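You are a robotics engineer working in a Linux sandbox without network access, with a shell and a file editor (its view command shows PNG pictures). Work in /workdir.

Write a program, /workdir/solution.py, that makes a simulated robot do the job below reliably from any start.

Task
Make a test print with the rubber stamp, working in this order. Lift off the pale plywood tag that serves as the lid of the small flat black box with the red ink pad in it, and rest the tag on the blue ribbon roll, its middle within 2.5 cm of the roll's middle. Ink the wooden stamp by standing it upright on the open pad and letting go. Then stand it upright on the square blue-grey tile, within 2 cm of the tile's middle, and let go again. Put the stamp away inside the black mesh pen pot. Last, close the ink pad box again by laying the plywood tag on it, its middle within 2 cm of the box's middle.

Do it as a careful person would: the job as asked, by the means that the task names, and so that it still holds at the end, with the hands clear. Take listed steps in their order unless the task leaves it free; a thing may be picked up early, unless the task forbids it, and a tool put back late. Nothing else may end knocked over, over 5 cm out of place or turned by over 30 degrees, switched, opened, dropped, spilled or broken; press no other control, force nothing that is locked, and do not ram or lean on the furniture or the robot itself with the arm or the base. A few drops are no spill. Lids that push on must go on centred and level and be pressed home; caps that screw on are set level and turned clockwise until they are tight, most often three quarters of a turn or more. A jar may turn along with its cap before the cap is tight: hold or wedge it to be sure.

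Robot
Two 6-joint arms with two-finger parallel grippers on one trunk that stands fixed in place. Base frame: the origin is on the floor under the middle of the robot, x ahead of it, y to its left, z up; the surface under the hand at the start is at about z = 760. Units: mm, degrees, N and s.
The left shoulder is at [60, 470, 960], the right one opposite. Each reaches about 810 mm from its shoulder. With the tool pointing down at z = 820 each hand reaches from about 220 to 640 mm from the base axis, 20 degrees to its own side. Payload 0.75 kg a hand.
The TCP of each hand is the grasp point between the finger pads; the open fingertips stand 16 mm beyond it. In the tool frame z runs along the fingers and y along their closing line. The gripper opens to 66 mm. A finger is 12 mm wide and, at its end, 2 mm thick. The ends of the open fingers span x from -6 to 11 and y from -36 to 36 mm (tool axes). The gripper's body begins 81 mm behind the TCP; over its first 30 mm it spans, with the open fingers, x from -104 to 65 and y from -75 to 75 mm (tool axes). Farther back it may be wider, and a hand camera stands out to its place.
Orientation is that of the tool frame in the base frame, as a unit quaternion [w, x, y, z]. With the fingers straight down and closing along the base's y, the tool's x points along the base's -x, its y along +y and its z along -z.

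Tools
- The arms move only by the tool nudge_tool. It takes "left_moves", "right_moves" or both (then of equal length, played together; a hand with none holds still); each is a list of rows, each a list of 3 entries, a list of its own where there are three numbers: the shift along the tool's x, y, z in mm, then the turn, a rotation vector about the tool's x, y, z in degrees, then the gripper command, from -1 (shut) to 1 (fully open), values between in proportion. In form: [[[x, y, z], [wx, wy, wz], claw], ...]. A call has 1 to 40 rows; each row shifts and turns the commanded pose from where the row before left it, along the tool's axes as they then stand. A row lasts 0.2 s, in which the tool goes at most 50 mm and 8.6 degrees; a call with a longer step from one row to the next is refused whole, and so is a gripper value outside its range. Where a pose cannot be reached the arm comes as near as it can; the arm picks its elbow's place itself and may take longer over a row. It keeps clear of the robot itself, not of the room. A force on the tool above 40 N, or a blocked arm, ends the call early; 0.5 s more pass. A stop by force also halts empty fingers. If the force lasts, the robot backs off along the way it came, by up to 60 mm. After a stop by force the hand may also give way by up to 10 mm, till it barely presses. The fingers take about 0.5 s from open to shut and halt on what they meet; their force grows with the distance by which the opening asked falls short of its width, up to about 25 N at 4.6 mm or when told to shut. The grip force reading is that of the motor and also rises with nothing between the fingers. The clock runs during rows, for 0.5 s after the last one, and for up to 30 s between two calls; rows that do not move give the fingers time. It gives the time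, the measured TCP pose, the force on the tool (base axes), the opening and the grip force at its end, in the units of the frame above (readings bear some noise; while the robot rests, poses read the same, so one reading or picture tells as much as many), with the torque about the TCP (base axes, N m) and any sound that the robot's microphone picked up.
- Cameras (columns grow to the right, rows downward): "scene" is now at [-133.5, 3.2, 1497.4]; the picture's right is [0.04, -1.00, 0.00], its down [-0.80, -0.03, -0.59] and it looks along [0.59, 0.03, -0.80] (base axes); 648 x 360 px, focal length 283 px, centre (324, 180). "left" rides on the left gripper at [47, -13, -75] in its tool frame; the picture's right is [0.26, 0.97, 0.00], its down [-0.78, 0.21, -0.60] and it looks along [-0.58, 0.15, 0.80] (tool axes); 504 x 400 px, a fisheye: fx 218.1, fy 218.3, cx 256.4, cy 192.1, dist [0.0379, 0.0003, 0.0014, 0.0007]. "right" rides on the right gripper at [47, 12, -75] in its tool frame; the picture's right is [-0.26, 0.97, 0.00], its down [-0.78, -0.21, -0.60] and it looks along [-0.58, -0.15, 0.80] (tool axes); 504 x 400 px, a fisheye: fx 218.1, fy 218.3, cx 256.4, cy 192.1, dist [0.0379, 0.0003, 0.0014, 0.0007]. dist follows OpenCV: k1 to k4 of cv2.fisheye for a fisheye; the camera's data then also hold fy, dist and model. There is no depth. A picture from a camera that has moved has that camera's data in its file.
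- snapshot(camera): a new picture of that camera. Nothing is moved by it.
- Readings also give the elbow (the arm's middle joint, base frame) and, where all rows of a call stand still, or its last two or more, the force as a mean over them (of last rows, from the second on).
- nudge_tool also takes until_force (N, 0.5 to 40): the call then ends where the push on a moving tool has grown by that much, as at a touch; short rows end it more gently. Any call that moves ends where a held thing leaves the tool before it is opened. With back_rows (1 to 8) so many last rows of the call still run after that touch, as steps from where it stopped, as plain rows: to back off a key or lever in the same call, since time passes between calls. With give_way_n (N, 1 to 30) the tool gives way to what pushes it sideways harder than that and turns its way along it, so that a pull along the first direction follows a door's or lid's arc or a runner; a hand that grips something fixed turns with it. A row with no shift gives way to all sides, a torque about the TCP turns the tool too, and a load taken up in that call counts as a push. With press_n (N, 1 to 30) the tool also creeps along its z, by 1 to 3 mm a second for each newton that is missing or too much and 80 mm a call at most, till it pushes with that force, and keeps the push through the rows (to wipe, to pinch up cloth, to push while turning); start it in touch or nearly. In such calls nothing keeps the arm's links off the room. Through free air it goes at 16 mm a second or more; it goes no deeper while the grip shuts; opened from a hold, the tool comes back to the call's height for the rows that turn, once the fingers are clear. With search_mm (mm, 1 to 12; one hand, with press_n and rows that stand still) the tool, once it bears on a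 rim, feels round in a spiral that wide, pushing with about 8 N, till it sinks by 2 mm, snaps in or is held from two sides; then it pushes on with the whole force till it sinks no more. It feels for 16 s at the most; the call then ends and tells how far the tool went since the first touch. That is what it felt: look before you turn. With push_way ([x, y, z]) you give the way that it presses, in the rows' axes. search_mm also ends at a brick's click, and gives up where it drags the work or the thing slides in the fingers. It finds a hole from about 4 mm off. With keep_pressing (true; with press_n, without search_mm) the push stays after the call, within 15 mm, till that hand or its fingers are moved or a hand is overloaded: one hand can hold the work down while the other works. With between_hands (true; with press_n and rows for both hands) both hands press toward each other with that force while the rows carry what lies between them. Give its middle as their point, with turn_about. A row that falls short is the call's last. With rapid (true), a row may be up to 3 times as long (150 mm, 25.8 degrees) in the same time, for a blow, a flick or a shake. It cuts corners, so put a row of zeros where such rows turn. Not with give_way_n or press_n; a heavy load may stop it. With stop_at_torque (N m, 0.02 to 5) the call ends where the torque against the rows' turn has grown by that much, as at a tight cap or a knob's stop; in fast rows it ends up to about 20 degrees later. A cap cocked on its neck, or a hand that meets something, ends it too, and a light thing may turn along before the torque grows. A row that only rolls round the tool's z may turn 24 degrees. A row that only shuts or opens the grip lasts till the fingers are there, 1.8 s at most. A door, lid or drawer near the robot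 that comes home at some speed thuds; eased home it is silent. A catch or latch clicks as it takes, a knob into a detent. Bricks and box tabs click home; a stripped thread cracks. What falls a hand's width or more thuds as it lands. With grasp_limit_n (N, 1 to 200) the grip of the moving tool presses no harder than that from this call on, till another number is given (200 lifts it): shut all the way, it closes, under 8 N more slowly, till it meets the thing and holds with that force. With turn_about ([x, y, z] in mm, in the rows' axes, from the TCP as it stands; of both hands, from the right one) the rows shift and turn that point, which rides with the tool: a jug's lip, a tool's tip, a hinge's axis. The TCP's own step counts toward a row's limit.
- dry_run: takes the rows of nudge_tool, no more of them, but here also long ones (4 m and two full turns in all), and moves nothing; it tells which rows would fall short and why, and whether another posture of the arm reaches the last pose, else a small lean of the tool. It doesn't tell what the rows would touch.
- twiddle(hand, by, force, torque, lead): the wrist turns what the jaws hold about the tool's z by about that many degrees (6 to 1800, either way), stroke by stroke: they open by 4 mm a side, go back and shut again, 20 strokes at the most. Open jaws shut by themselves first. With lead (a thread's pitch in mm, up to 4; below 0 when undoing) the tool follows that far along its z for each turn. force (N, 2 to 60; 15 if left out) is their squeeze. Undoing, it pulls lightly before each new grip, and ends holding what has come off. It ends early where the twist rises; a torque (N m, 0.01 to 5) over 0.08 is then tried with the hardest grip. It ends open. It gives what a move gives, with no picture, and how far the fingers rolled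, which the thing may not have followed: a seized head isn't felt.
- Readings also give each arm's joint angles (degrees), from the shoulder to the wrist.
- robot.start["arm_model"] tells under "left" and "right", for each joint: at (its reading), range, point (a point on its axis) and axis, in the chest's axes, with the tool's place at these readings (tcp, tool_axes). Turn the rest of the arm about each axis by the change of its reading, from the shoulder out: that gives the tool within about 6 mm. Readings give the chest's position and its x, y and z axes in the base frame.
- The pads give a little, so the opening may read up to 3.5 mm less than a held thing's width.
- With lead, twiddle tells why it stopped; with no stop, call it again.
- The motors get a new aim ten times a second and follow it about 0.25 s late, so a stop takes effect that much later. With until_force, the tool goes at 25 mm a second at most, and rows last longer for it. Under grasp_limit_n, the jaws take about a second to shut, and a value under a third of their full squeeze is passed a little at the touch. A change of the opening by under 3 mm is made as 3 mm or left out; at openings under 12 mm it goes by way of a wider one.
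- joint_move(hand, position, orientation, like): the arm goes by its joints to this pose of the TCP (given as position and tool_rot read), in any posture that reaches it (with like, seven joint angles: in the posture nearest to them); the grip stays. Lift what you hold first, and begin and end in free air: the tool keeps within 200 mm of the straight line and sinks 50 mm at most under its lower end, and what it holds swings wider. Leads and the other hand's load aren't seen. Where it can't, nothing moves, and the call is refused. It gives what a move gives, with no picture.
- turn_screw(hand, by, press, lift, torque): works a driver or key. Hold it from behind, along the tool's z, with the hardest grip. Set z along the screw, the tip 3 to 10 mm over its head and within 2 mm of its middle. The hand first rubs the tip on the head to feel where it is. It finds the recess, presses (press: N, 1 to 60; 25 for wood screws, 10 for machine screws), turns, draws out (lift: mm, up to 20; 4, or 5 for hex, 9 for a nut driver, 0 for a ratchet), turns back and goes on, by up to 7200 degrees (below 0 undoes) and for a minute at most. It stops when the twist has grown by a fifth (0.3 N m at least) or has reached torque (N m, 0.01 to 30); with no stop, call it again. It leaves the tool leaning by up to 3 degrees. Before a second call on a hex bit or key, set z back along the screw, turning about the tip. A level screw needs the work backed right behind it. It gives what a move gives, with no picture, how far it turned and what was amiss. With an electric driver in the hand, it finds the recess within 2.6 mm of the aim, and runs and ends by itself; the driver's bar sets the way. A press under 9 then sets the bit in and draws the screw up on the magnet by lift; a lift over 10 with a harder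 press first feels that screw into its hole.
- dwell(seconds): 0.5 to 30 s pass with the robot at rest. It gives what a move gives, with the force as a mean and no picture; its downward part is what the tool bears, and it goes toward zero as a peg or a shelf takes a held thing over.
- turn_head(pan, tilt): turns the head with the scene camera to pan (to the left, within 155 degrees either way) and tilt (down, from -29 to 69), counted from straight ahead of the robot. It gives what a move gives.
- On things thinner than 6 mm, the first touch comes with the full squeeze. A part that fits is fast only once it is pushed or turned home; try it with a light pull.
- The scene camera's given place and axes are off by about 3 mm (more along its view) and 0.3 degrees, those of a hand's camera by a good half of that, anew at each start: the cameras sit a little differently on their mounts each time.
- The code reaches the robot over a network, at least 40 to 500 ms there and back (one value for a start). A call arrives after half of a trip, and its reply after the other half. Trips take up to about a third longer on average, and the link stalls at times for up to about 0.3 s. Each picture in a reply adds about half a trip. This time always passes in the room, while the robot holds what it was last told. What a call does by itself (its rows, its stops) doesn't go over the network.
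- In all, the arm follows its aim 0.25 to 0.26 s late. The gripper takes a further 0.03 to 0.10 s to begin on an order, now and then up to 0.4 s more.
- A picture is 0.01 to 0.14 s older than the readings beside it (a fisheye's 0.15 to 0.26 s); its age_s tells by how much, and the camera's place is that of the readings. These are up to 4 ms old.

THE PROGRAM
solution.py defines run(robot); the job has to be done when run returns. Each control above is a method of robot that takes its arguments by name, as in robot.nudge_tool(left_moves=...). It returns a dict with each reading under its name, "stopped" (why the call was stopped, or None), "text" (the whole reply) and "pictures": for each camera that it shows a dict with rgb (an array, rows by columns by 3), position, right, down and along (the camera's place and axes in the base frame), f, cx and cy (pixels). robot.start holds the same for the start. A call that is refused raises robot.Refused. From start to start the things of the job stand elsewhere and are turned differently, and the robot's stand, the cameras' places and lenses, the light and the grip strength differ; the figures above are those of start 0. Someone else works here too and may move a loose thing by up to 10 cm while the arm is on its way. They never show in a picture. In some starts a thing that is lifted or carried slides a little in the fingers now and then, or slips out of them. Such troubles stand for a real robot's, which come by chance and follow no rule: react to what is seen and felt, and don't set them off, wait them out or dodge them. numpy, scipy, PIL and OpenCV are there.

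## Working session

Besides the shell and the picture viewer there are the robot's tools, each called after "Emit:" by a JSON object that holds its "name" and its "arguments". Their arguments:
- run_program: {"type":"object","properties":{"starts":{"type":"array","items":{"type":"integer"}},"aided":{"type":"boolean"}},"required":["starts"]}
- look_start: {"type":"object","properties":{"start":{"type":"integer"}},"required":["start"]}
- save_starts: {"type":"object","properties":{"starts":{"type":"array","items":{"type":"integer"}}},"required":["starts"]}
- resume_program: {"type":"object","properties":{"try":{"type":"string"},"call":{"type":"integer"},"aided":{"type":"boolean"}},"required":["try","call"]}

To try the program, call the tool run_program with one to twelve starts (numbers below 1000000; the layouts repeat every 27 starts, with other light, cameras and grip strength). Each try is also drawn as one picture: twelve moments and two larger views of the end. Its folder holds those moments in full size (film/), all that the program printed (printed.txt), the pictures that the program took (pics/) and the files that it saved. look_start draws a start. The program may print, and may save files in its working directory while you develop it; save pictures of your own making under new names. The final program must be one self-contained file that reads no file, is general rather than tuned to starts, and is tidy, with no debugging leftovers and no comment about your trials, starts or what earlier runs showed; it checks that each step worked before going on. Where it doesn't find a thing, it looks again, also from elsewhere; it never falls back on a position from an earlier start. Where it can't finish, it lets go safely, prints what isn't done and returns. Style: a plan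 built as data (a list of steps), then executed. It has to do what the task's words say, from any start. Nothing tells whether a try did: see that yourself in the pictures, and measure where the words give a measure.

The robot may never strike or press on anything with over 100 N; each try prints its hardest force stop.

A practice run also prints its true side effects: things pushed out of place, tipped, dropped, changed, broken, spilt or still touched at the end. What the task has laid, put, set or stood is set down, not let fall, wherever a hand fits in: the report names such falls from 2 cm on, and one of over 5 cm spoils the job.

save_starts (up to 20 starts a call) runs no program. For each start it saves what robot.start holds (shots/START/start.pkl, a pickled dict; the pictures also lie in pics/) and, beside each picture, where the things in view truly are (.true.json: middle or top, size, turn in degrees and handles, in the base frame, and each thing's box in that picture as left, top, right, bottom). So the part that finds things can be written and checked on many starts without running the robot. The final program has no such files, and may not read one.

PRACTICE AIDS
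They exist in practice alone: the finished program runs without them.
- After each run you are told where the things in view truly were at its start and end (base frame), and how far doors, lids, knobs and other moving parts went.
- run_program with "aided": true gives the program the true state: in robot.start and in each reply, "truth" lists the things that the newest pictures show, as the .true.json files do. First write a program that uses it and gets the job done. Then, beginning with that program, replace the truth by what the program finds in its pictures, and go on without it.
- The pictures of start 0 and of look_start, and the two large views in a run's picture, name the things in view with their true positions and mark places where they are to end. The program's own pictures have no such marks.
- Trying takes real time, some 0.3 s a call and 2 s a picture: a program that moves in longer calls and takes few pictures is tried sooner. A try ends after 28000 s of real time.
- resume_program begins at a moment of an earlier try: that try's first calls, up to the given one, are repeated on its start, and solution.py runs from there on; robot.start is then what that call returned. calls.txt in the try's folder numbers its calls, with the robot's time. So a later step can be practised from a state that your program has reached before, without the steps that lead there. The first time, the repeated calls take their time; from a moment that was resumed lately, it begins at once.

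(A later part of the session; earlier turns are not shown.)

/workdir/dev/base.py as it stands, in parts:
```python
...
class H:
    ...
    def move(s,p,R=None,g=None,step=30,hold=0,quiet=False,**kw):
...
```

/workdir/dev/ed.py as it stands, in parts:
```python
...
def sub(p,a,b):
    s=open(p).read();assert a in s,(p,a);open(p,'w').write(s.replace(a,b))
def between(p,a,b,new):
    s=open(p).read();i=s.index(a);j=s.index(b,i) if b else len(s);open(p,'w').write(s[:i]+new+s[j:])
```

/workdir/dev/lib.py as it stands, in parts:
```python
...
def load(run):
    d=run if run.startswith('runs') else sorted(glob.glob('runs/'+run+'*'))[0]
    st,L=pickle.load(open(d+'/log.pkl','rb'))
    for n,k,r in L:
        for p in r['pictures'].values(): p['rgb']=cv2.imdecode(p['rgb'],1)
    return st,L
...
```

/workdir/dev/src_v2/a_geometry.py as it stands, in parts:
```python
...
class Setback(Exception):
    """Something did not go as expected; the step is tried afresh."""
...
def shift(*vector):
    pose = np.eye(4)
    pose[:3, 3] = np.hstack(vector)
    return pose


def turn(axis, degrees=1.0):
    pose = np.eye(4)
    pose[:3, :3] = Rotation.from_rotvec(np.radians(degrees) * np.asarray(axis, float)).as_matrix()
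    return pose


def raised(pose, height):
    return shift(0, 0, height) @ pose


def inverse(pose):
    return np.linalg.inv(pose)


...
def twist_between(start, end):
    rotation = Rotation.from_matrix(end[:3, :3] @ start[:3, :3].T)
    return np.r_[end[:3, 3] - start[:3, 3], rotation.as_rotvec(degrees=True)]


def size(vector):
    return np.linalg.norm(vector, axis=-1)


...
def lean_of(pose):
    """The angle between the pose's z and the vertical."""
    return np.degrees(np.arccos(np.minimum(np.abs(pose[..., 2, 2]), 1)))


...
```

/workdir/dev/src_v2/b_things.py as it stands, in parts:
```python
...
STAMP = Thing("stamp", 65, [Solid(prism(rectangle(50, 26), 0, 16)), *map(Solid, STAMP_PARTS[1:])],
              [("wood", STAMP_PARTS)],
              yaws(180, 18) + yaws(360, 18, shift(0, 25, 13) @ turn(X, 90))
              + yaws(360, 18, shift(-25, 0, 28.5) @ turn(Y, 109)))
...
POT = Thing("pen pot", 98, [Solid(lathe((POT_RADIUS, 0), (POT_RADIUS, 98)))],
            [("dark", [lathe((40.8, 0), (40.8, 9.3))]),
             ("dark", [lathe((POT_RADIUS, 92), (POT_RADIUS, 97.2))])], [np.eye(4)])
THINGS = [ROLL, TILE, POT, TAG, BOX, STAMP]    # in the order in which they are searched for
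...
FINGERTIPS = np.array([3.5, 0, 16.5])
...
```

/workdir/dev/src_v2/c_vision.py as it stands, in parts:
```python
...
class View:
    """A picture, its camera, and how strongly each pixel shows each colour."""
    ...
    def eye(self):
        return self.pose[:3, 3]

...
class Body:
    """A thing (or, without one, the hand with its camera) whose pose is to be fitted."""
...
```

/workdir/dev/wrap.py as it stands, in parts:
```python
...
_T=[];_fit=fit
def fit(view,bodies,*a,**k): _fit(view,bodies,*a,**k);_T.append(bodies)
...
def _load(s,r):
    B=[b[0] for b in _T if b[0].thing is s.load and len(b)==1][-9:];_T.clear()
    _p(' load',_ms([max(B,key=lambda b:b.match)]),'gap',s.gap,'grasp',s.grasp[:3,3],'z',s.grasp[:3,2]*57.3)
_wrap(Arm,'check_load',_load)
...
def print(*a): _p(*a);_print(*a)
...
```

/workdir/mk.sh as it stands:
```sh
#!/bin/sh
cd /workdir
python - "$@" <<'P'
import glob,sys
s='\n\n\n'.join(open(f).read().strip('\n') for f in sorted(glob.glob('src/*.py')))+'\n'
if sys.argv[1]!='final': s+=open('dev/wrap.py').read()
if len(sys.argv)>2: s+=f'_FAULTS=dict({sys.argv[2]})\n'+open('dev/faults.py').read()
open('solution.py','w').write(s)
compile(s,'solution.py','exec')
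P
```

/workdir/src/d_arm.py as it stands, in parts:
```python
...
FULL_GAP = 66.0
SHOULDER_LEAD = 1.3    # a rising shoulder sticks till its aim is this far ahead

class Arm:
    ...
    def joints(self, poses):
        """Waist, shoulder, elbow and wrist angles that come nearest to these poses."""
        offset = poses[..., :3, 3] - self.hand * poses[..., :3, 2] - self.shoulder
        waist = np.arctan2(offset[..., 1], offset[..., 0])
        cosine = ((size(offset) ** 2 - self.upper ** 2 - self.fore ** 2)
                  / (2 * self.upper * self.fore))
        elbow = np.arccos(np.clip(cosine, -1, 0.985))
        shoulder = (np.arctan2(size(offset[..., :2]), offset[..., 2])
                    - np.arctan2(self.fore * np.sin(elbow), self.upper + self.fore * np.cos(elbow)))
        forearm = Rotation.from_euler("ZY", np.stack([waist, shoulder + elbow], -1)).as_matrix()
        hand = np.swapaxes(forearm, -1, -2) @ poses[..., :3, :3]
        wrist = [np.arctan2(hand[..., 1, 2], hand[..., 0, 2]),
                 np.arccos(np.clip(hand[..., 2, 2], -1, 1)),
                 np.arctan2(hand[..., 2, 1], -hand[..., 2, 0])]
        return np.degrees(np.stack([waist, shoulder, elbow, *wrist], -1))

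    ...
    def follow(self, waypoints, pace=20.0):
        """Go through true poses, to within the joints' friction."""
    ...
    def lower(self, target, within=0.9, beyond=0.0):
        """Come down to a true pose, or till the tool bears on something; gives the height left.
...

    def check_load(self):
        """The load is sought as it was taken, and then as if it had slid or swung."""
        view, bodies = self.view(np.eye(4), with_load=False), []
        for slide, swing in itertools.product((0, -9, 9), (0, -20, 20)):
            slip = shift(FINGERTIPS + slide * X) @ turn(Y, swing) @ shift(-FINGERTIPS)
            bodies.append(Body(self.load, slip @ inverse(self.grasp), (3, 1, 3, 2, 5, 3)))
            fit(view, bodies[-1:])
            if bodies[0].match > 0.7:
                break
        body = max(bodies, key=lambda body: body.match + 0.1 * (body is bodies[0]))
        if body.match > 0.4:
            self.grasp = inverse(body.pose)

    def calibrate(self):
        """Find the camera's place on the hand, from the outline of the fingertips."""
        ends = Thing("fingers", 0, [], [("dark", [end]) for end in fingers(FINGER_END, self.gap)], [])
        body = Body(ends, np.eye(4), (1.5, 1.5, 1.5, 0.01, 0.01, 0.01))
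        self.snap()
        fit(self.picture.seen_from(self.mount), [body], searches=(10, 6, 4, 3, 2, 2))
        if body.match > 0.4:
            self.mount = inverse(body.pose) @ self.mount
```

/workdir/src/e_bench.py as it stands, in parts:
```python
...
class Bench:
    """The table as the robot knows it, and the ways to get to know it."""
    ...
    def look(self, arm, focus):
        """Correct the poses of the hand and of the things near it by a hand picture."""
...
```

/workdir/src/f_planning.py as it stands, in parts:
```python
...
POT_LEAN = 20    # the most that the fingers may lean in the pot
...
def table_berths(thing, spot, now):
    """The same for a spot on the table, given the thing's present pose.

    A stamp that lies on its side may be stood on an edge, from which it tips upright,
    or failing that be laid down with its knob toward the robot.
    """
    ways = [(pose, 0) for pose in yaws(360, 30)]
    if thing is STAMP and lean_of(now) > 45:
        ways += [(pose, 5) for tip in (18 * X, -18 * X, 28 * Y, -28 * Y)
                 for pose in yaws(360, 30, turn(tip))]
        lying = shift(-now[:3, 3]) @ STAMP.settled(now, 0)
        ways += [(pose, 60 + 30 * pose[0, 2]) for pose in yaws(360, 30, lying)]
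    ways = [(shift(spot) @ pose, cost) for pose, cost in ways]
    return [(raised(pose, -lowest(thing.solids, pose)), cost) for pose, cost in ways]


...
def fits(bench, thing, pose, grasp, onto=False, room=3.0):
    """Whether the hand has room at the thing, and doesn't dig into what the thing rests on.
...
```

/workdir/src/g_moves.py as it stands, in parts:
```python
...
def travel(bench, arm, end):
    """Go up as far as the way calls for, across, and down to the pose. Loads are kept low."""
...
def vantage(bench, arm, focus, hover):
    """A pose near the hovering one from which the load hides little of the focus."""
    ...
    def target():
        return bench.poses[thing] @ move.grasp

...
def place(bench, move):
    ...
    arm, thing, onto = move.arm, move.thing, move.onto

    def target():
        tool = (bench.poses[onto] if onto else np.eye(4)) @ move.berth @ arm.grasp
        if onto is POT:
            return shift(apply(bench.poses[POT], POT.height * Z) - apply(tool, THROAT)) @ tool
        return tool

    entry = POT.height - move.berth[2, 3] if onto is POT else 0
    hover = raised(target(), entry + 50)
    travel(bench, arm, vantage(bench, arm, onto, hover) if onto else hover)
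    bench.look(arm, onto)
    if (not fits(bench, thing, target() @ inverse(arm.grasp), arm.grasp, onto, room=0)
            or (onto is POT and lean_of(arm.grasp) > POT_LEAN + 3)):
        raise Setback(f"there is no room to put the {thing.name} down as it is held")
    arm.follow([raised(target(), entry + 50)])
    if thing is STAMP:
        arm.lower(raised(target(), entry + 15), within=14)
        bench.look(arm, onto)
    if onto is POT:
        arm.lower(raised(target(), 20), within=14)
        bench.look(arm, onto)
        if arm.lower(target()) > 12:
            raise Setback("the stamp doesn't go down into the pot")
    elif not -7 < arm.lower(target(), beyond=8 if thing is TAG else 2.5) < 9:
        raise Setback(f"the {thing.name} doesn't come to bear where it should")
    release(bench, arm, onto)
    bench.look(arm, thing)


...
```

View /workdir/v/a.png

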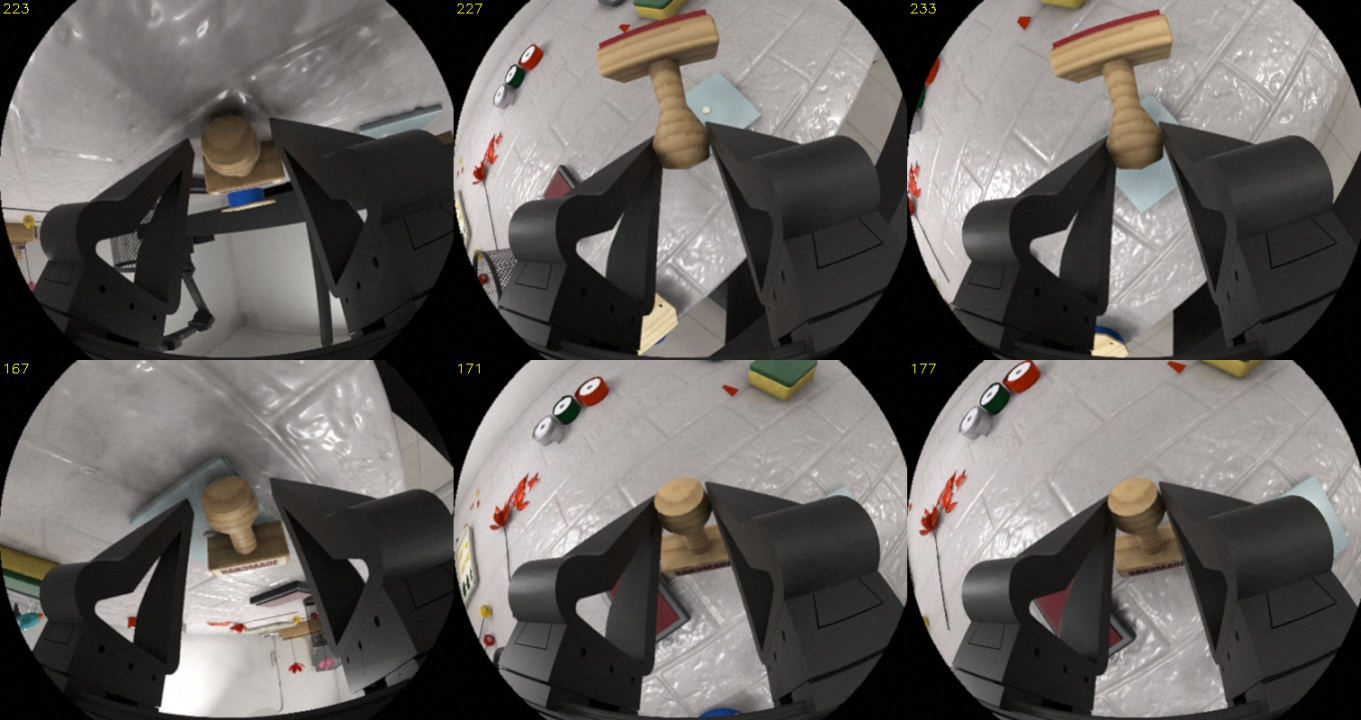

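```bash
cd /workdir && python - <<'E'
exec(open('dev/ed.py').read())
between('src/d_arm.py','    def check_load','    def calibrate','''    def check_load(self):
        """The load is sought as it was taken, and then as if it had slid or swung."""
        view, bodies = self.view(np.eye(4), with_load=False), []
        pivot = shift(FINGERTIPS - 6 * Z)
        for slide, swing in [*itertools.product((0, -9, 9), (0, -20, 20)),
                             *((0, swing) for swing in range(40, 321, 14))]:
            slip = shift(slide * X) @ pivot @ turn(Y, swing) @ inverse(pivot)
            bodies.append(Body(self.load, slip @ inverse(self.grasp), (3, 1, 3, 2, 5, 3)))
            fit(view, bodies[-1:])
            if bodies[0].match > 0.7:
                break
        body = max(bodies, key=lambda body: body.matched * (body.match + 0.2 * (body is bodies[0])))
        if body.match > 0.4:
            self.grasp = inverse(body.pose)

''')
sub('src/d_arm.py','''np.arccos(np.clip(hand[..., 2, 2], -1, 1)),''','''np.arccos(np.clip(hand[..., 2, 2], np.cos(np.radians(WRIST_STOP)), 1)),''')
sub('src/d_arm.py','''SHOULDER_LEAD =''','''WRIST_STOP = 123       # the wrist bends no farther
SHOULDER_LEAD =''')
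between('src/g_moves.py','    entry = POT.height','        if arm.lower(target()) > 12','''    def inspect():
        bench.look(arm, onto)
        if (size(twist_between(move.grasp, arm.grasp)[3:]) > 15
                or (onto is POT and lean_of(arm.grasp) > POT_LEAN + 3)):
            raise Setback(f"the {thing.name} has turned in the fingers")
        if not fits(bench, thing, target() @ inverse(arm.grasp), arm.grasp, onto, room=0):
            raise Setback(f"there is no room to put the {thing.name} down")

    entry = POT.height - move.berth[2, 3] if onto is POT else 0
    hover = raised(target(), entry + 50)
    travel(bench, arm, vantage(bench, arm, onto, hover) if onto else hover)
    inspect()
    arm.follow([raised(target(), entry + 50)])
    if thing is STAMP:
        arm.lower(raised(target(), entry + 15), within=14)
        inspect()
    if onto is POT:
        arm.lower(raised(target(), 20), within=14)
        bench.look(arm, onto)
''')
sub('dev/wrap.py',"[-9:];_T.clear()","[-40:];_T.clear()")
sub('dev/wrap.py',"max(B,key=lambda b:b.match)","max(B,key=lambda b:b.match*b.matched)")
E
cat > dev/t18.py <<'E'
exec(open('dev/lib.py').read())
class R:
    def __init__(s,st): s.start=st
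byname={t.name:t for t in THINGS};n=0;worst=[]
for d in sorted(sum((glob.glob('runs/'+a+'*') for a in sys.argv[1:]),[])):
    st,L=load(d);ST=pickle.load(open(d+'/st.pkl','rb'));b=Bench(R(st))
    for k,name,pose,mount,gap,ld,grasp,poses,focus in ST:
        if not ld: continue
        arm=b.arms[name=='right'];arm.mount,arm.gap,arm.load,arm.grasp=mount,gap,byname[ld],grasp
        arm.picture=View(L[k-1][2]['pictures'][name]);t0=time.time();arm.check_load();n+=1
        c=twist_between(grasp,arm.grasp)
        if size(c[3:])>5 or size(c[:3])>3: print(d[5:],k,ld,focus,c.round(1),f'{time.time()-t0:.1f}s')
print(n)
E
python dev/t18.py 011 012 013 016
```

```text
011_start200 51 stamp ink pad box [-0.3 -0.2 -0.4 -4.   0.2 -7.5] 0.6s
013_start47 156 stamp pen pot [-0.4  2.  -3.  -1.4  0.4  1.3] 0.6s
016_start49 227 stamp tile [ -0.2 -10.8   8.8 102.9   1.2  -2.5] 0.6s
016_start49 233 stamp tile [  0.4 -11.    6.6 103.3   2.8  -3.7] 0.6s
332
```

```bash
cd /workdir && sed -i 's/(18 \* X, -18 \* X, 28 \* Y, -28 \* Y)/(12 * X, -12 * X, 26 * Y, -26 * Y)/' src/f_planning.py && (python dev/t17.py side 2 > v/s.txt & python dev/t17.py end 2 > v/e.txt & wait); cat v/s.txt v/e.txt | grep -v NONE; awk -F'[][]' '($2>=246 && $2<=298)' runs/016_start49/dbg.txt | cut -c1-160
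```

```text
26 stamp [466.   1.] z [ 0.7 -0.7  0. ] room 5 4.1s l*c98p50l90 l*c100p50l90 l*c100p50l90 l*c100p50l90 l*c100p50l90 LOOP
side 7 of 54 fail; slowest 4.63826322555542 dry [188, 6]
end 9 of 54 fail; slowest 5.437627077102661 dry [258, 17]
[246] handnote stam [ 427.5 -265.6  785.6] y5 l82
[246]  look right stamp ribb:13/29 tile:121/131 tag:61/61 stam:11/118 x5 err [0. 0. 0. 0. 0. 0.] [ 427.5 -265.6  785.6] y5 l82
[246] Setback: the stamp is not where it was
[246] PLAN right stamp -> None cost 16.2 grasp [-7.3  0.  49.4] lean 70 [ 455.  -225.   771.7] y120 l28
[251]  look right stamp tile:138/142 ink :149/259 stam:156/171 x5 err [-7.7 -1.7  1.9  1.9 -1.7  0.3] [ 426.6 -263.1  789.1] y14 l80
[255]   lower [ 0.3 -0.4 12.   0.1 -0.1 -0.3] lead [-0.2 -1.2  5.3]
[256]  look right stamp tile:105/121 ink :76/141 stam:151/165 x1 err [-9.5 -1.2  1.2  2.  -1.   0.4] [ 427.6 -263.1  789. ] y11 l79
[270]   lower [ 2.   1.8  1.1  1.3 -1.3  0.2] lead [ 6.2  5.1 14.2]
[271]  look right stamp tile:83/122 ink :26/30 stam:139/140 x1 err [-15.7  -1.1  -1.6   2.1  -0.3   1. ] [ 426.7 -260.6  789.5] y16 l78
[274]   lower [-0.4 -1.7 12.5  0.4  0.  -0.3] lead [ 0.2 -0.7  5.8]
[275]  look right stamp tile:98/107 ink :46/179 stam:148/166 x1 err [-10.6   0.6  -0.9   2.5   0.1   0.8] [ 427.7 -260.6  788. ] y15 l79
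[283]   lower [-0.4  1.7  0.6  0.8 -0.7 -0.2] lead [3.7 3.7 8.2]
[284]  look right stamp tile:88/122 ink :30/30 stam:137/142 x1 err [-13.9   0.8  -2.2   2.4   0.7   0.9] [ 428.3 -258.9  787.8] y19 l79
[287]   lower [-1.  -1.6 12.   0.4  0.  -0.2] lead [-1.1 -0.7  5.3]
[288]  look right stamp tile:106/107 ink :48/173 stam:148/166 x1 err [-9.4  1.3 -0.7  2.5  0.6  0.7] [ 428.9 -259.9  787.5] y17 l80
[296]   lower [ 0.8  2.2  0.8  1.  -0.8 -0.1] lead [4.5 3.9 8.3]
[297]  look right stamp tile:84/121 ink :29/31 stam:140/142 x1 err [-12.8   0.6  -2.2   2.1   1.1   0.7] [ 429.7 -259.1  787.7] y18 l79
[298]   grip 0 24.1 [ 377.3 -271.   784.6]
```

```bash
cd /workdir && ./mk.sh dev "blind=0.35,most=1"
```

```text
(no output)
```

Emit:
{"name": "run_program", "arguments": {"starts": [53,54], "aided": true}}

```text
start 53: the program ran to its end; ended at 482 s after 268 calls; force stops 0; side effects: none; picture: runs/017_start53/film.png
truly, at the start (base frame, mm): plywood gift tag middle [430.0, 50.0, 776.0], turned 0.0 degrees; ribbon roll middle [299.0, 70.0, 772.0], turned 23.0 degrees; rubber stamp middle [278.0, -62.0, 792.0], turned -90.0 degrees; ink pad middle [430.0, 50.0, 767.0], turned 0.0 degrees; drip tile middle [419.0, -71.0, 763.0], turned -67.0 degrees; pen pot middle [407.0, 165.0, 809.0], turned -12.0 degrees; ribbon end middle [312.0, 94.0, 773.0], its own corners [[326.0, 81.0, 760.0], [296.0, 103.0, 760.0], [296.0, 103.0, 785.0], [326.0, 81.0, 785.0]], 17% lying open; ribbon offcut middle [576.0, -198.0, 761.0], its own corners [[560.0, -188.0, 762.0], [566.0, -208.0, 762.0], [590.0, -203.0, 761.0], [588.0, -195.0, 761.0]], 100% lying open; sponge middle [545.0, -280.0, 776.0]; ribbon flower middle [618.0, 244.0, 775.0], turned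 -90.0 degrees; flower heart middle [526.0, 479.0, 766.0], turned -7.0 degrees; flower heart middle [566.0, 448.0, 766.0], turned 0.0 degrees; ribbon petal middle [675.0, 161.0, 762.0], its own corners [[674.0, 173.0, 761.0], [667.0, 156.0, 762.0], [678.0, 153.0, 761.0], [684.0, 166.0, 761.0]], 100% lying open; lamp head middle [762.0, 337.0, 1133.0], turned to 0.0 degrees (shut 0.0, open 55.0); glued petal middle [695.0, 246.0, 773.0], its own corners [[683.0, 228.0, 767.0], [710.0, 255.0, 773.0], [692.0, 251.0, 780.0], [681.0, 238.0, 776.0]], 81% lying open; ribbon petal middle [697.0, 165.0, 762.0], its own corners [[684.0, 171.0, 760.0], [695.0, 155.0, 762.0], [708.0, 159.0, 766.0], [695.0, 178.0, 763.0]], 100% lying open
truly, at the end (base frame, mm): plywood gift tag middle [262.0, 315.0, 761.0], turned -37.0 degrees; ribbon roll middle [299.0, 70.0, 772.0], turned 23.0 degrees; rubber stamp middle [278.0, -62.0, 792.0], turned -90.0 degrees; ink pad middle [430.0, 52.0, 767.0], turned -2.0 degrees; drip tile middle [419.0, -71.0, 763.0], turned -67.0 degrees; pen pot middle [407.0, 165.0, 809.0], turned -12.0 degrees; flower heart middle [526.0, 479.0, 766.0], turned -7.0 degrees; sponge middle [545.0, -280.0, 776.0]; flower heart middle [566.0, 448.0, 766.0], turned 0.0 degrees; glued petal middle [601.0, 611.0, 954.0], its own corners [[598.0, 621.0, 948.0], [589.0, 609.0, 963.0], [603.0, 599.0, 963.0], [612.0, 613.0, 950.0]], 84% lying open; glued petal middle [589.0, 638.0, 954.0], its own corners [[596.0, 646.0, 949.0], [581.0, 648.0, 963.0], [579.0, 631.0, 962.0], [595.0, 629.0, 949.0]], 82% lying open; glued petal middle [597.0, 635.0, 965.0], its own corners [[600.0, 643.0, 958.0], [593.0, 643.0, 977.0], [593.0, 627.0, 977.0], [600.0, 627.0, 958.0]],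 44% lying open; glue gun plug middle [570.0, -600.0, 803.0], turned -90.0 degrees; glued petal middle [615.0, 616.0, 966.0], its own corners [[607.0, 619.0, 958.0], [606.0, 613.0, 978.0], [623.0, 612.0, 979.0], [624.0, 618.0, 959.0]], 40% lying open; glued petal middle [626.0, 609.0, 955.0], its own corners [[616.0, 612.0, 950.0], [621.0, 597.0, 964.0], [637.0, 603.0, 965.0], [632.0, 618.0, 951.0]], 81% lying open; finished flower middle [621.0, 635.0, 868.0], turned -90.0 degrees
truly, parts that move: lamp head turns from 0 (shut) to 55 (open) degrees: 0 at the start, 0 to 0 on the way, 0 at the end
(practice: blind to ribbon roll )
Setback: practice
Setback: can't find the ribbon roll
Setback: can't find the ribbon roll
Setback: can't find the ribbon roll
Setback: can't find the ribbon roll
Setback: can't find the ribbon roll
Setback: can't find the ribbon roll
Setback: can't find the ribbon roll
Setback: can't find the ribbon roll
Setback: can't find the ribbon roll
Setback: can't find the ribbon roll
Not done: lift the tag off the box and rest it on the ribbon roll
Not done: ink the stamp by standing it on the pad
Not done: stand the stamp on the tile
Not done: put the stamp into the pen pot
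Not done: close the box with the tag

start 54: the program ran to its end; ended at 440 s after 265 calls; force stops 0; side effects: none; picture: runs/017_start54/film.png
truly, at the start (base frame, mm): plywood gift tag middle [430.0, -100.0, 776.0], turned 0.0 degrees; ribbon roll middle [288.0, 43.0, 772.0], turned 159.0 degrees; rubber stamp middle [397.0, -252.0, 792.0], turned -90.0 degrees; ink pad middle [430.0, -100.0, 767.0], turned 0.0 degrees; drip tile middle [493.0, -249.0, 763.0], turned -180.0 degrees; pen pot middle [300.0, 149.0, 809.0], turned -162.0 degrees; sponge middle [545.0, -430.0, 776.0]; ribbon offcut middle [576.0, -349.0, 761.0], its own corners [[560.0, -339.0, 762.0], [565.0, -358.0, 762.0], [590.0, -353.0, 761.0], [588.0, -345.0, 761.0]], 100% lying open; ribbon end middle [261.0, 35.0, 773.0], its own corners [[261.0, 53.0, 760.0], [267.0, 17.0, 760.0], [268.0, 17.0, 785.0], [261.0, 53.0, 785.0]], 18% lying open; hot glue stick middle [658.0, -445.0, 767.0], turned 0.0 degrees; hot glue stick middle [672.0, -445.0, 767.0], turned 0.0 degrees; glue stick tray middle [680.0, -445.0, 768.0], turned -90.0 degrees; hot glue stick middle [686.0, -445.0, 767.0], turned 0.0 degrees; hot glue stick middle [700.0, -445.0, 767.0], turned 0.0 degrees; ribbon roll middle [763.0, -206.0, 772.0], turned -90.0 degrees
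truly, at the end (base frame, mm): plywood gift tag middle [276.0, -5.0, 778.0], turned 60.0 degrees; ribbon roll middle [288.0, 43.0, 772.0], turned 159.0 degrees; rubber stamp middle [397.0, -252.0, 792.0], turned -90.0 degrees; ink pad middle [429.0, -103.0, 767.0], turned 1.0 degrees; drip tile middle [493.0, -249.0, 763.0], turned -180.0 degrees; pen pot middle [300.0, 149.0, 809.0], turned -162.0 degrees; sponge middle [545.0, -430.0, 776.0]; flower heart middle [526.0, 329.0, 766.0], turned -7.0 degrees; finished flower middle [621.0, 485.0, 868.0], turned -90.0 degrees; ribbon offcut middle [576.0, -349.0, 761.0], its own corners [[560.0, -339.0, 762.0], [565.0, -358.0, 762.0], [590.0, -353.0, 761.0], [588.0, -345.0, 761.0]], 100% lying open; flower heart middle [566.0, 298.0, 766.0], turned 0.0 degrees; hot glue stick middle [658.0, -445.0, 767.0], turned 0.0 degrees; ribbon end middle [262.0, 35.0, 773.0], its own corners [[261.0, 53.0, 760.0], [267.0, 17.0, 760.0], [269.0, 18.0, 785.0], [261.0, 53.0, 785.0]], 17% lying open; hot glue stick middle [672.0, -445.0, 767.0], turned 0.0 degrees
(practice: blind to ribbon roll )
Setback: practice
Setback: can't find the ribbon roll
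Setback: can't find the ribbon roll
Setback: can't find the ribbon roll
Setback: can't find the ribbon roll
Setback: can't find the ribbon roll
Setback: can't find the ribbon roll
Setback: can't find the ribbon roll
Setback: can't find the ribbon roll
Setback: can't find the ribbon roll
Setback: can't find the ribbon roll
Not done: lift the tag off the box and rest it on the ribbon roll
Not done: ink the stamp by standing it on the pad
Not done: stand the stamp on the tile
Not done: put the stamp into the pen pot
Not done: close the box with the tag
```

```bash
cd /workdir && tail -22 runs/017_start53/dbg.txt | cut -c1-200; tail -16 runs/017_start54/dbg.txt | cut -c1-200; tail -22 runs/017_start53/calls.txt | tr '\n' ';'
```

```text
[225] Setback: can't find the ribbon roll
[228] survey ribb? 
[230] survey ribb? 
[232] survey ribb? 
[234] survey ribb? 
[236] handnote ribb? 
[238] handnote ribb? 
[240] handnote ribb? 
[243]  load tag:145/153 gap 48.8 grasp [-28.5   0.2  17.9] z [ 34.3  -0.5 -45.9]
[243] handnote ribb? 
[245]  load tag:139/152 gap 48.8 grasp [-30.3   0.1  18.5] z [ 36.8  -0.2 -43.9]
[245] handnote ribb? 
[247]  load tag:139/150 gap 48.8 grasp [-30.6   0.1  18.1] z [ 39.6  -0.2 -41.4]
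[247] handnote ribb? 
[247] Setback: can't find the ribbon roll
[265]   lower [-0.6 -0.2 -2.8 -1.  -0.5  0. ] lead [ 2.6 -3.2  3.6]
[266]   grip 57.0 56.8 [257.8 321.8 821.4]
[268] Not done: lift the tag off the box and rest it on the ribbon roll
[268] Not done: ink the stamp by standing it on the pad
[268] Not done: stand the stamp on the tile
[268] Not done: put the stamp into the pen pot
[268] Not done: close the box with the tag
[240] handnote ribb? 
[242]  load tag:152/163 gap 49.0 grasp [-20.   -0.2  15.6] z [ -0.8   0.8 -57.3]
[242] handnote ribb? 
[245] handnote ribb? 
[247] handnote ribb? 
[247] Setback: can't find the ribbon roll
[250]  load tag:147/163 gap 49.0 grasp [-20.7  -0.2  14.6] z [  0.3   0.7 -57.3]
[250]  look right None pen :140/140 ink :173/271 x1 err [ 5.4  7.   1.  -1.3 -2.1 -0.5] 
[261]   lower [ 1.8  1.9  8.6  1.3 -1.4 -0.1] lead [ 9.9  2.8 18.5]
[262]   grip 57.0 58.5 [270.3 -17.1 778.3]
[264]  look right tag pen :196/199 ink :127/213 tag:169/177 x2 err [ 5.6  7.1  1.  -1.1 -2.4 -0.5] [280.6   1.1 777.3] y60 l21
[265] Not done: lift the tag off the box and rest it on the ribbon roll
[265] Not done: ink the stamp by standing it on the pad
[265] Not done: stand the stamp on the tile
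[265] Not done: put the stamp into the pen pot
[265] Not done: close the box with the tag
247 456.0 s snapshot;248 456.8 s dry_run;249 458.6 s nudge_tool;250 459.1 s dry_run;251 460.9 s nudge_tool;252 461.3 s dry_run;253 463.2 s nudge_tool;254 463.7 s dry_run;255 465.5 s nudge_tool;256 465.9 s dry_run;257 467.6 s nudge_tool;258 468.0 s dry_run;259 469.3 s nudge_tool;260 469.6 s dry_run;261 470.9 s nudge_tool;262 471.3 s dry_run;263 472.6 s nudge_tool;264 473.0 s dry_run;265 474.3 s nudge_tool;266 475.8 s nudge_tool;267 478.5 s nudge_tool;268 481.8 s nudge_tool;
```

```bash
cd /workdir && cat mk.sh && wc -l src/*.py && cat src/a_geometry.py src/b_things.py
```

```text
#!/bin/sh
cd /workdir
python - "$@" <<'P'
import glob,sys
s='\n\n\n'.join(open(f).read().strip('\n') for f in sorted(glob.glob('src/*.py')))+'\n'
if sys.argv[1]!='final': s+=open('dev/wrap.py').read()
if len(sys.argv)>2: s+=f'_FAULTS=dict({sys.argv[2]})\n'+open('dev/faults.py').read()
open('solution.py','w').write(s)
compile(s,'solution.py','exec')
P
  150 src/a_geometry.py
   95 src/b_things.py
  283 src/c_vision.py
  218 src/d_arm.py
  100 src/e_bench.py
  200 src/f_planning.py
  275 src/g_moves.py
 1321 total
"""Make a test print with the rubber stamp.

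PLAN (at the end of this file) lists what has to be put where. For each step the
program surveys the table with the scene camera, chooses a hand and a grasp that
serve both ends of the move, steers by the hand camera, and checks the outcome
before it goes on. Units are mm and degrees; a pose is a 4x4 matrix.
"""
import contextlib
import copy
import functools
import itertools
from dataclasses import dataclass

import cv2
import numpy as np
from scipy.spatial import ConvexHull
from scipy.spatial.transform import Rotation

X, Y, Z = np.eye(3)


class Setback(Exception):
    """Something did not go as expected; the step is tried afresh."""


class Slip(Setback):
    def __init__(self, thing):
        super().__init__(f"the {thing.name} slipped out of the fingers")
        self.thing = thing


# ------------------------------------------------------------------ geometry

def shift(*vector):
    pose = np.eye(4)
    pose[:3, 3] = np.hstack(vector)
    return pose


def turn(axis, degrees=1.0):
    pose = np.eye(4)
    pose[:3, :3] = Rotation.from_rotvec(np.radians(degrees) * np.asarray(axis, float)).as_matrix()
    return pose


def raised(pose, height):
    return shift(0, 0, height) @ pose


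def inverse(pose):
    return np.linalg.inv(pose)


def apply(pose, points):
    return points @ pose[:3, :3].T + pose[:3, 3]


def twisted(pose, twist):
    """The pose shifted by twist[:3] and turned about its own origin by twist[3:]."""
    result = turn(twist[3:]) @ pose
    result[:3, 3] = pose[:3, 3] + twist[:3]
    return result


def twist_between(start, end):
    rotation = Rotation.from_matrix(end[:3, :3] @ start[:3, :3].T)
    return np.r_[end[:3, 3] - start[:3, 3], rotation.as_rotvec(degrees=True)]


def size(vector):
    return np.linalg.norm(vector, axis=-1)


def unit(vector):
    return vector / (size(vector)[..., None] + 1e-12)


def lean_of(pose):
    """The angle between the pose's z and the vertical."""
    return np.degrees(np.arccos(np.minimum(np.abs(pose[..., 2, 2]), 1)))


def yaws(span, step, base=np.eye(4)):
    return [turn(Z, yaw) @ base for yaw in np.arange(0, span, step)]


def rectangle(length, width):
    return [(x * length / 2, y * width / 2) for x in (-1, 1) for y in (-1, 1)]


def prism(corners, *heights):
    return np.array([(x, y, z) for x, y in corners for z in heights], float)


def lathe(*profile, sides=24):
    angles = np.arange(sides) * 2 * np.pi / sides
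    return np.array([(r * np.cos(a), r * np.sin(a), z) for r, z in profile for a in angles])


class Solid:
    """A convex solid, given by its corners."""

    def __init__(self, corners):
        self.corners = corners
        planes = ConvexHull(corners).equations
        self.planes = planes[np.unique(planes.round(4), axis=0, return_index=True)[1]]

    def distance(self, points):
        return (points @ self.planes[:, :3].T + self.planes[:, 3]).max(-1)

    def blocks(self, eye, points, margin, reach):
        """Which rays from the eye meet the solid within reach (1 is at the point)."""
        height = self.planes[:, :3] @ eye + self.planes[:, 3] - margin
        rate = (points - eye) @ self.planes[:, :3].T + 1e-9
        crossing = -height / rate
        enter = np.where(rate < 0, crossing, 0).max(1)
        leave = np.where(rate > 0, crossing, np.inf).min(1)
        return enter < np.minimum(leave, reach)


def outline(parts, eye, spacing):
    """Points and tangents along the silhouette of convex parts, as seen from the eye."""
    ahead = unit(np.vstack(parts).mean(0) - eye)
    side = unit(np.cross(ahead, [0.3, 0.9, 0.1]))
    axes = np.column_stack([side, np.cross(ahead, side), ahead])

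    def flat(points):
        seen = (points - eye) @ axes
        return seen[:, :2] / np.maximum(seen[:, 2:], 1e-3)

    rims = [part[cv2.convexHull(flat(part).astype(np.float32), returnPoints=False).ravel()]
            for part in parts]
    points, tangents = [], []
    for rim in rims:
        edges = np.roll(rim, -1, 0) - rim
        ends = np.r_[0, np.cumsum(size(edges))]
        along = np.arange(spacing / 2, ends[-1], spacing)
        index = np.searchsorted(ends, along) - 1
        tangent = unit(edges[index])
        point = rim[index] + tangent * (along - ends[index])[:, None]
        free = np.ones(len(point), bool)
        for other in (flat(r) for r in rims if r is not rim):
            side = unit(np.roll(other, -1, 0) - other)
            offset = flat(point)[:, None] - other
            free &= (side[:, 0] * offset[..., 1] - side[:, 1] * offset[..., 0]).min(1) < -1e-3
        points.append(point[free])
        tangents.append(tangent[free])
    return np.vstack(points), np.vstack(tangents)


# -------------------------------------------------------------------- things

@dataclass(eq=False)
class Thing:
    """A shape in its own frame: z is up, and the origin is the middle of its foot."""
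    name: str
    height: float
    solids: list    # what it fills
    marks: list     # (colour, convex parts) whose outline shows in a picture
    rests: list     # the ways in which it can rest on a level surface

    def distance(self, points):
        return np.min([solid.distance(points) for solid in self.solids], axis=0)

    def skin(self):
        """Points all over its surface."""
        if self is POT:
            return lathe(*itertools.product((POT_BORE, POT_RADIUS), (98, 80, 60, 40, 20)), sides=48)
        points = []
        for solid in self.solids:
            for corners in solid.corners[ConvexHull(solid.corners).simplices]:
                count = int(size(corners - corners[[1, 2, 0]]).max() / 6) + 1
                points += [np.array([i, j, count - i - j]) @ corners / count
                           for i in range(count + 1) for j in range(count + 1 - i)]
        points = np.array(points)
        return points[np.unique((points / 3).round(), axis=0, return_index=True)[1]]

    def tilt(self, pose):
        """The rotation vector that would bring it from this pose to the nearest rest."""
        up = max((rest[2, :3] for rest in self.rests), key=lambda up: up @ pose[2, :3])
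        up = pose[:3, :3] @ up
        return unit(np.cross(up, Z)) * np.degrees(np.arccos(min(up[2], 1)))

    def settled(self, pose, level):
        """The pose in which it comes to rest on a surface so high over the table."""
        pose = twisted(pose, np.r_[0, 0, 0, self.tilt(pose)])
        return raised(pose, level - lowest(self.solids, pose))


TABLE_Z = 760.0
WORK_AREA = np.array([[190.0, -480.0], [720.0, 480.0]])


def lowest(solids, poses):
    """The height over the table of the solids' lowest point, for one pose or many."""
    corners = np.vstack([solid.corners for solid in solids])
    return (poses[..., 2, :3] @ corners.T).min(-1) + poses[..., 2, 3] - TABLE_Z


TAG_WIDTH, KNOB_WIDTH, POT_RADIUS, POT_BORE, POT_FLOOR = 50.0, 25.0, 41.0, 37.5, 4.0
TAG_FACE = [(-45, -12), (-33, -25), (45, -25), (45, 25), (-33, 25), (-45, 12)]
STAMP_PARTS = [prism(rectangle(49, 25), 4.6, 15.8), lathe((7, 15.8), (5.6, 35.8)),
               lathe((5.6, 35.8), (12.8, 50.4), (11.2, 60.3), (10, 62.2))]

TAG = Thing("tag", 3, [Solid(prism(TAG_FACE, 0, 3))],
            [("pale wood", [prism(TAG_FACE, 3)])], yaws(360, 12))
STAMP = Thing("stamp", 65, [Solid(prism(rectangle(50, 26), 0, 16)), *map(Solid, STAMP_PARTS[1:])],
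              [("wood", STAMP_PARTS)],
              yaws(180, 18) + yaws(360, 18, shift(0, 25, 13) @ turn(X, 90))
              + yaws(360, 18, shift(-25, 0, 28.5) @ turn(Y, 109)))
BOX = Thing("ink pad box", 15,
            [Solid(prism(rectangle(90, 60), 0, 12)), Solid(prism(rectangle(76, 46), 12, 15))],
            [("red", [prism(rectangle(74.7, 45), 12, 15.3)]),
             ("dark", [prism(rectangle(88.8, 59.1), 0.8, 11)])], yaws(180, 10))
TILE = Thing("tile", 6, [Solid(prism(rectangle(75, 75), 0, 6))],
             [("blue-grey", [prism(rectangle(73.6, 73.6), 4.3, 5.5)])], yaws(90, 10))
ROLL = Thing("ribbon roll", 25, [Solid(lathe((28.5, 0), (28.5, 25)))],
             [("blue", [lathe((28.6, 0), (28.6, 25.4))])], [np.eye(4)])
POT = Thing("pen pot", 98, [Solid(lathe((POT_RADIUS, 0), (POT_RADIUS, 98)))],
            [("dark", [lathe((40.8, 0), (40.8, 9.3))]),
             ("dark", [lathe((POT_RADIUS, 92), (POT_RADIUS, 97.2))])], [np.eye(4)])
THINGS = [ROLL, TILE, POT, TAG, BOX, STAMP]    # in the order in which they are searched for
SUPPORTS = [ROLL, TILE, BOX]

# One finger in the tool frame, by cross-sections: z, span in x, span in y beyond half the gap.
FINGER_TIP = [(16.7, (-1.4, 8.4), (0, 1.6)), (-24, (-16, 16.6), (4, 19.4))]
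FINGER_ROOT = [FINGER_TIP[1], (-44, (-23, 22), (5, 25)), (-64, (-30, 31), (5, 26)),
               (-81, (-25, 28), (5, 26))]
FINGER_END = [FINGER_TIP[0], (-12, (-11.7, 14.2), (2.8, 14.2))]
FINGERTIPS = np.array([3.5, 0, 16.5])
HOUSING = [Solid(prism(itertools.product(xs, ys), *zs)) for xs, ys, zs in (
    ((-38, 38), (-76, 76), (-81, -150)),      # gripper body
    ((-104, 0), (-50, 50), (-81, -150)),      # bracket
    ((30, 70), (-38, 38), (-58, -110)))]      # camera


def fingers(sections, gap):
    return [np.array([(x, side * (gap / 2 + y), z) for z, xs, ys in sections for x in xs for y in ys])
            for side in (-1, 1)]


@functools.lru_cache(maxsize=None)
def finger_solids(gap):
    return [Solid(corners) for corners in fingers(FINGER_TIP, gap) + fingers(FINGER_ROOT, gap)]
```

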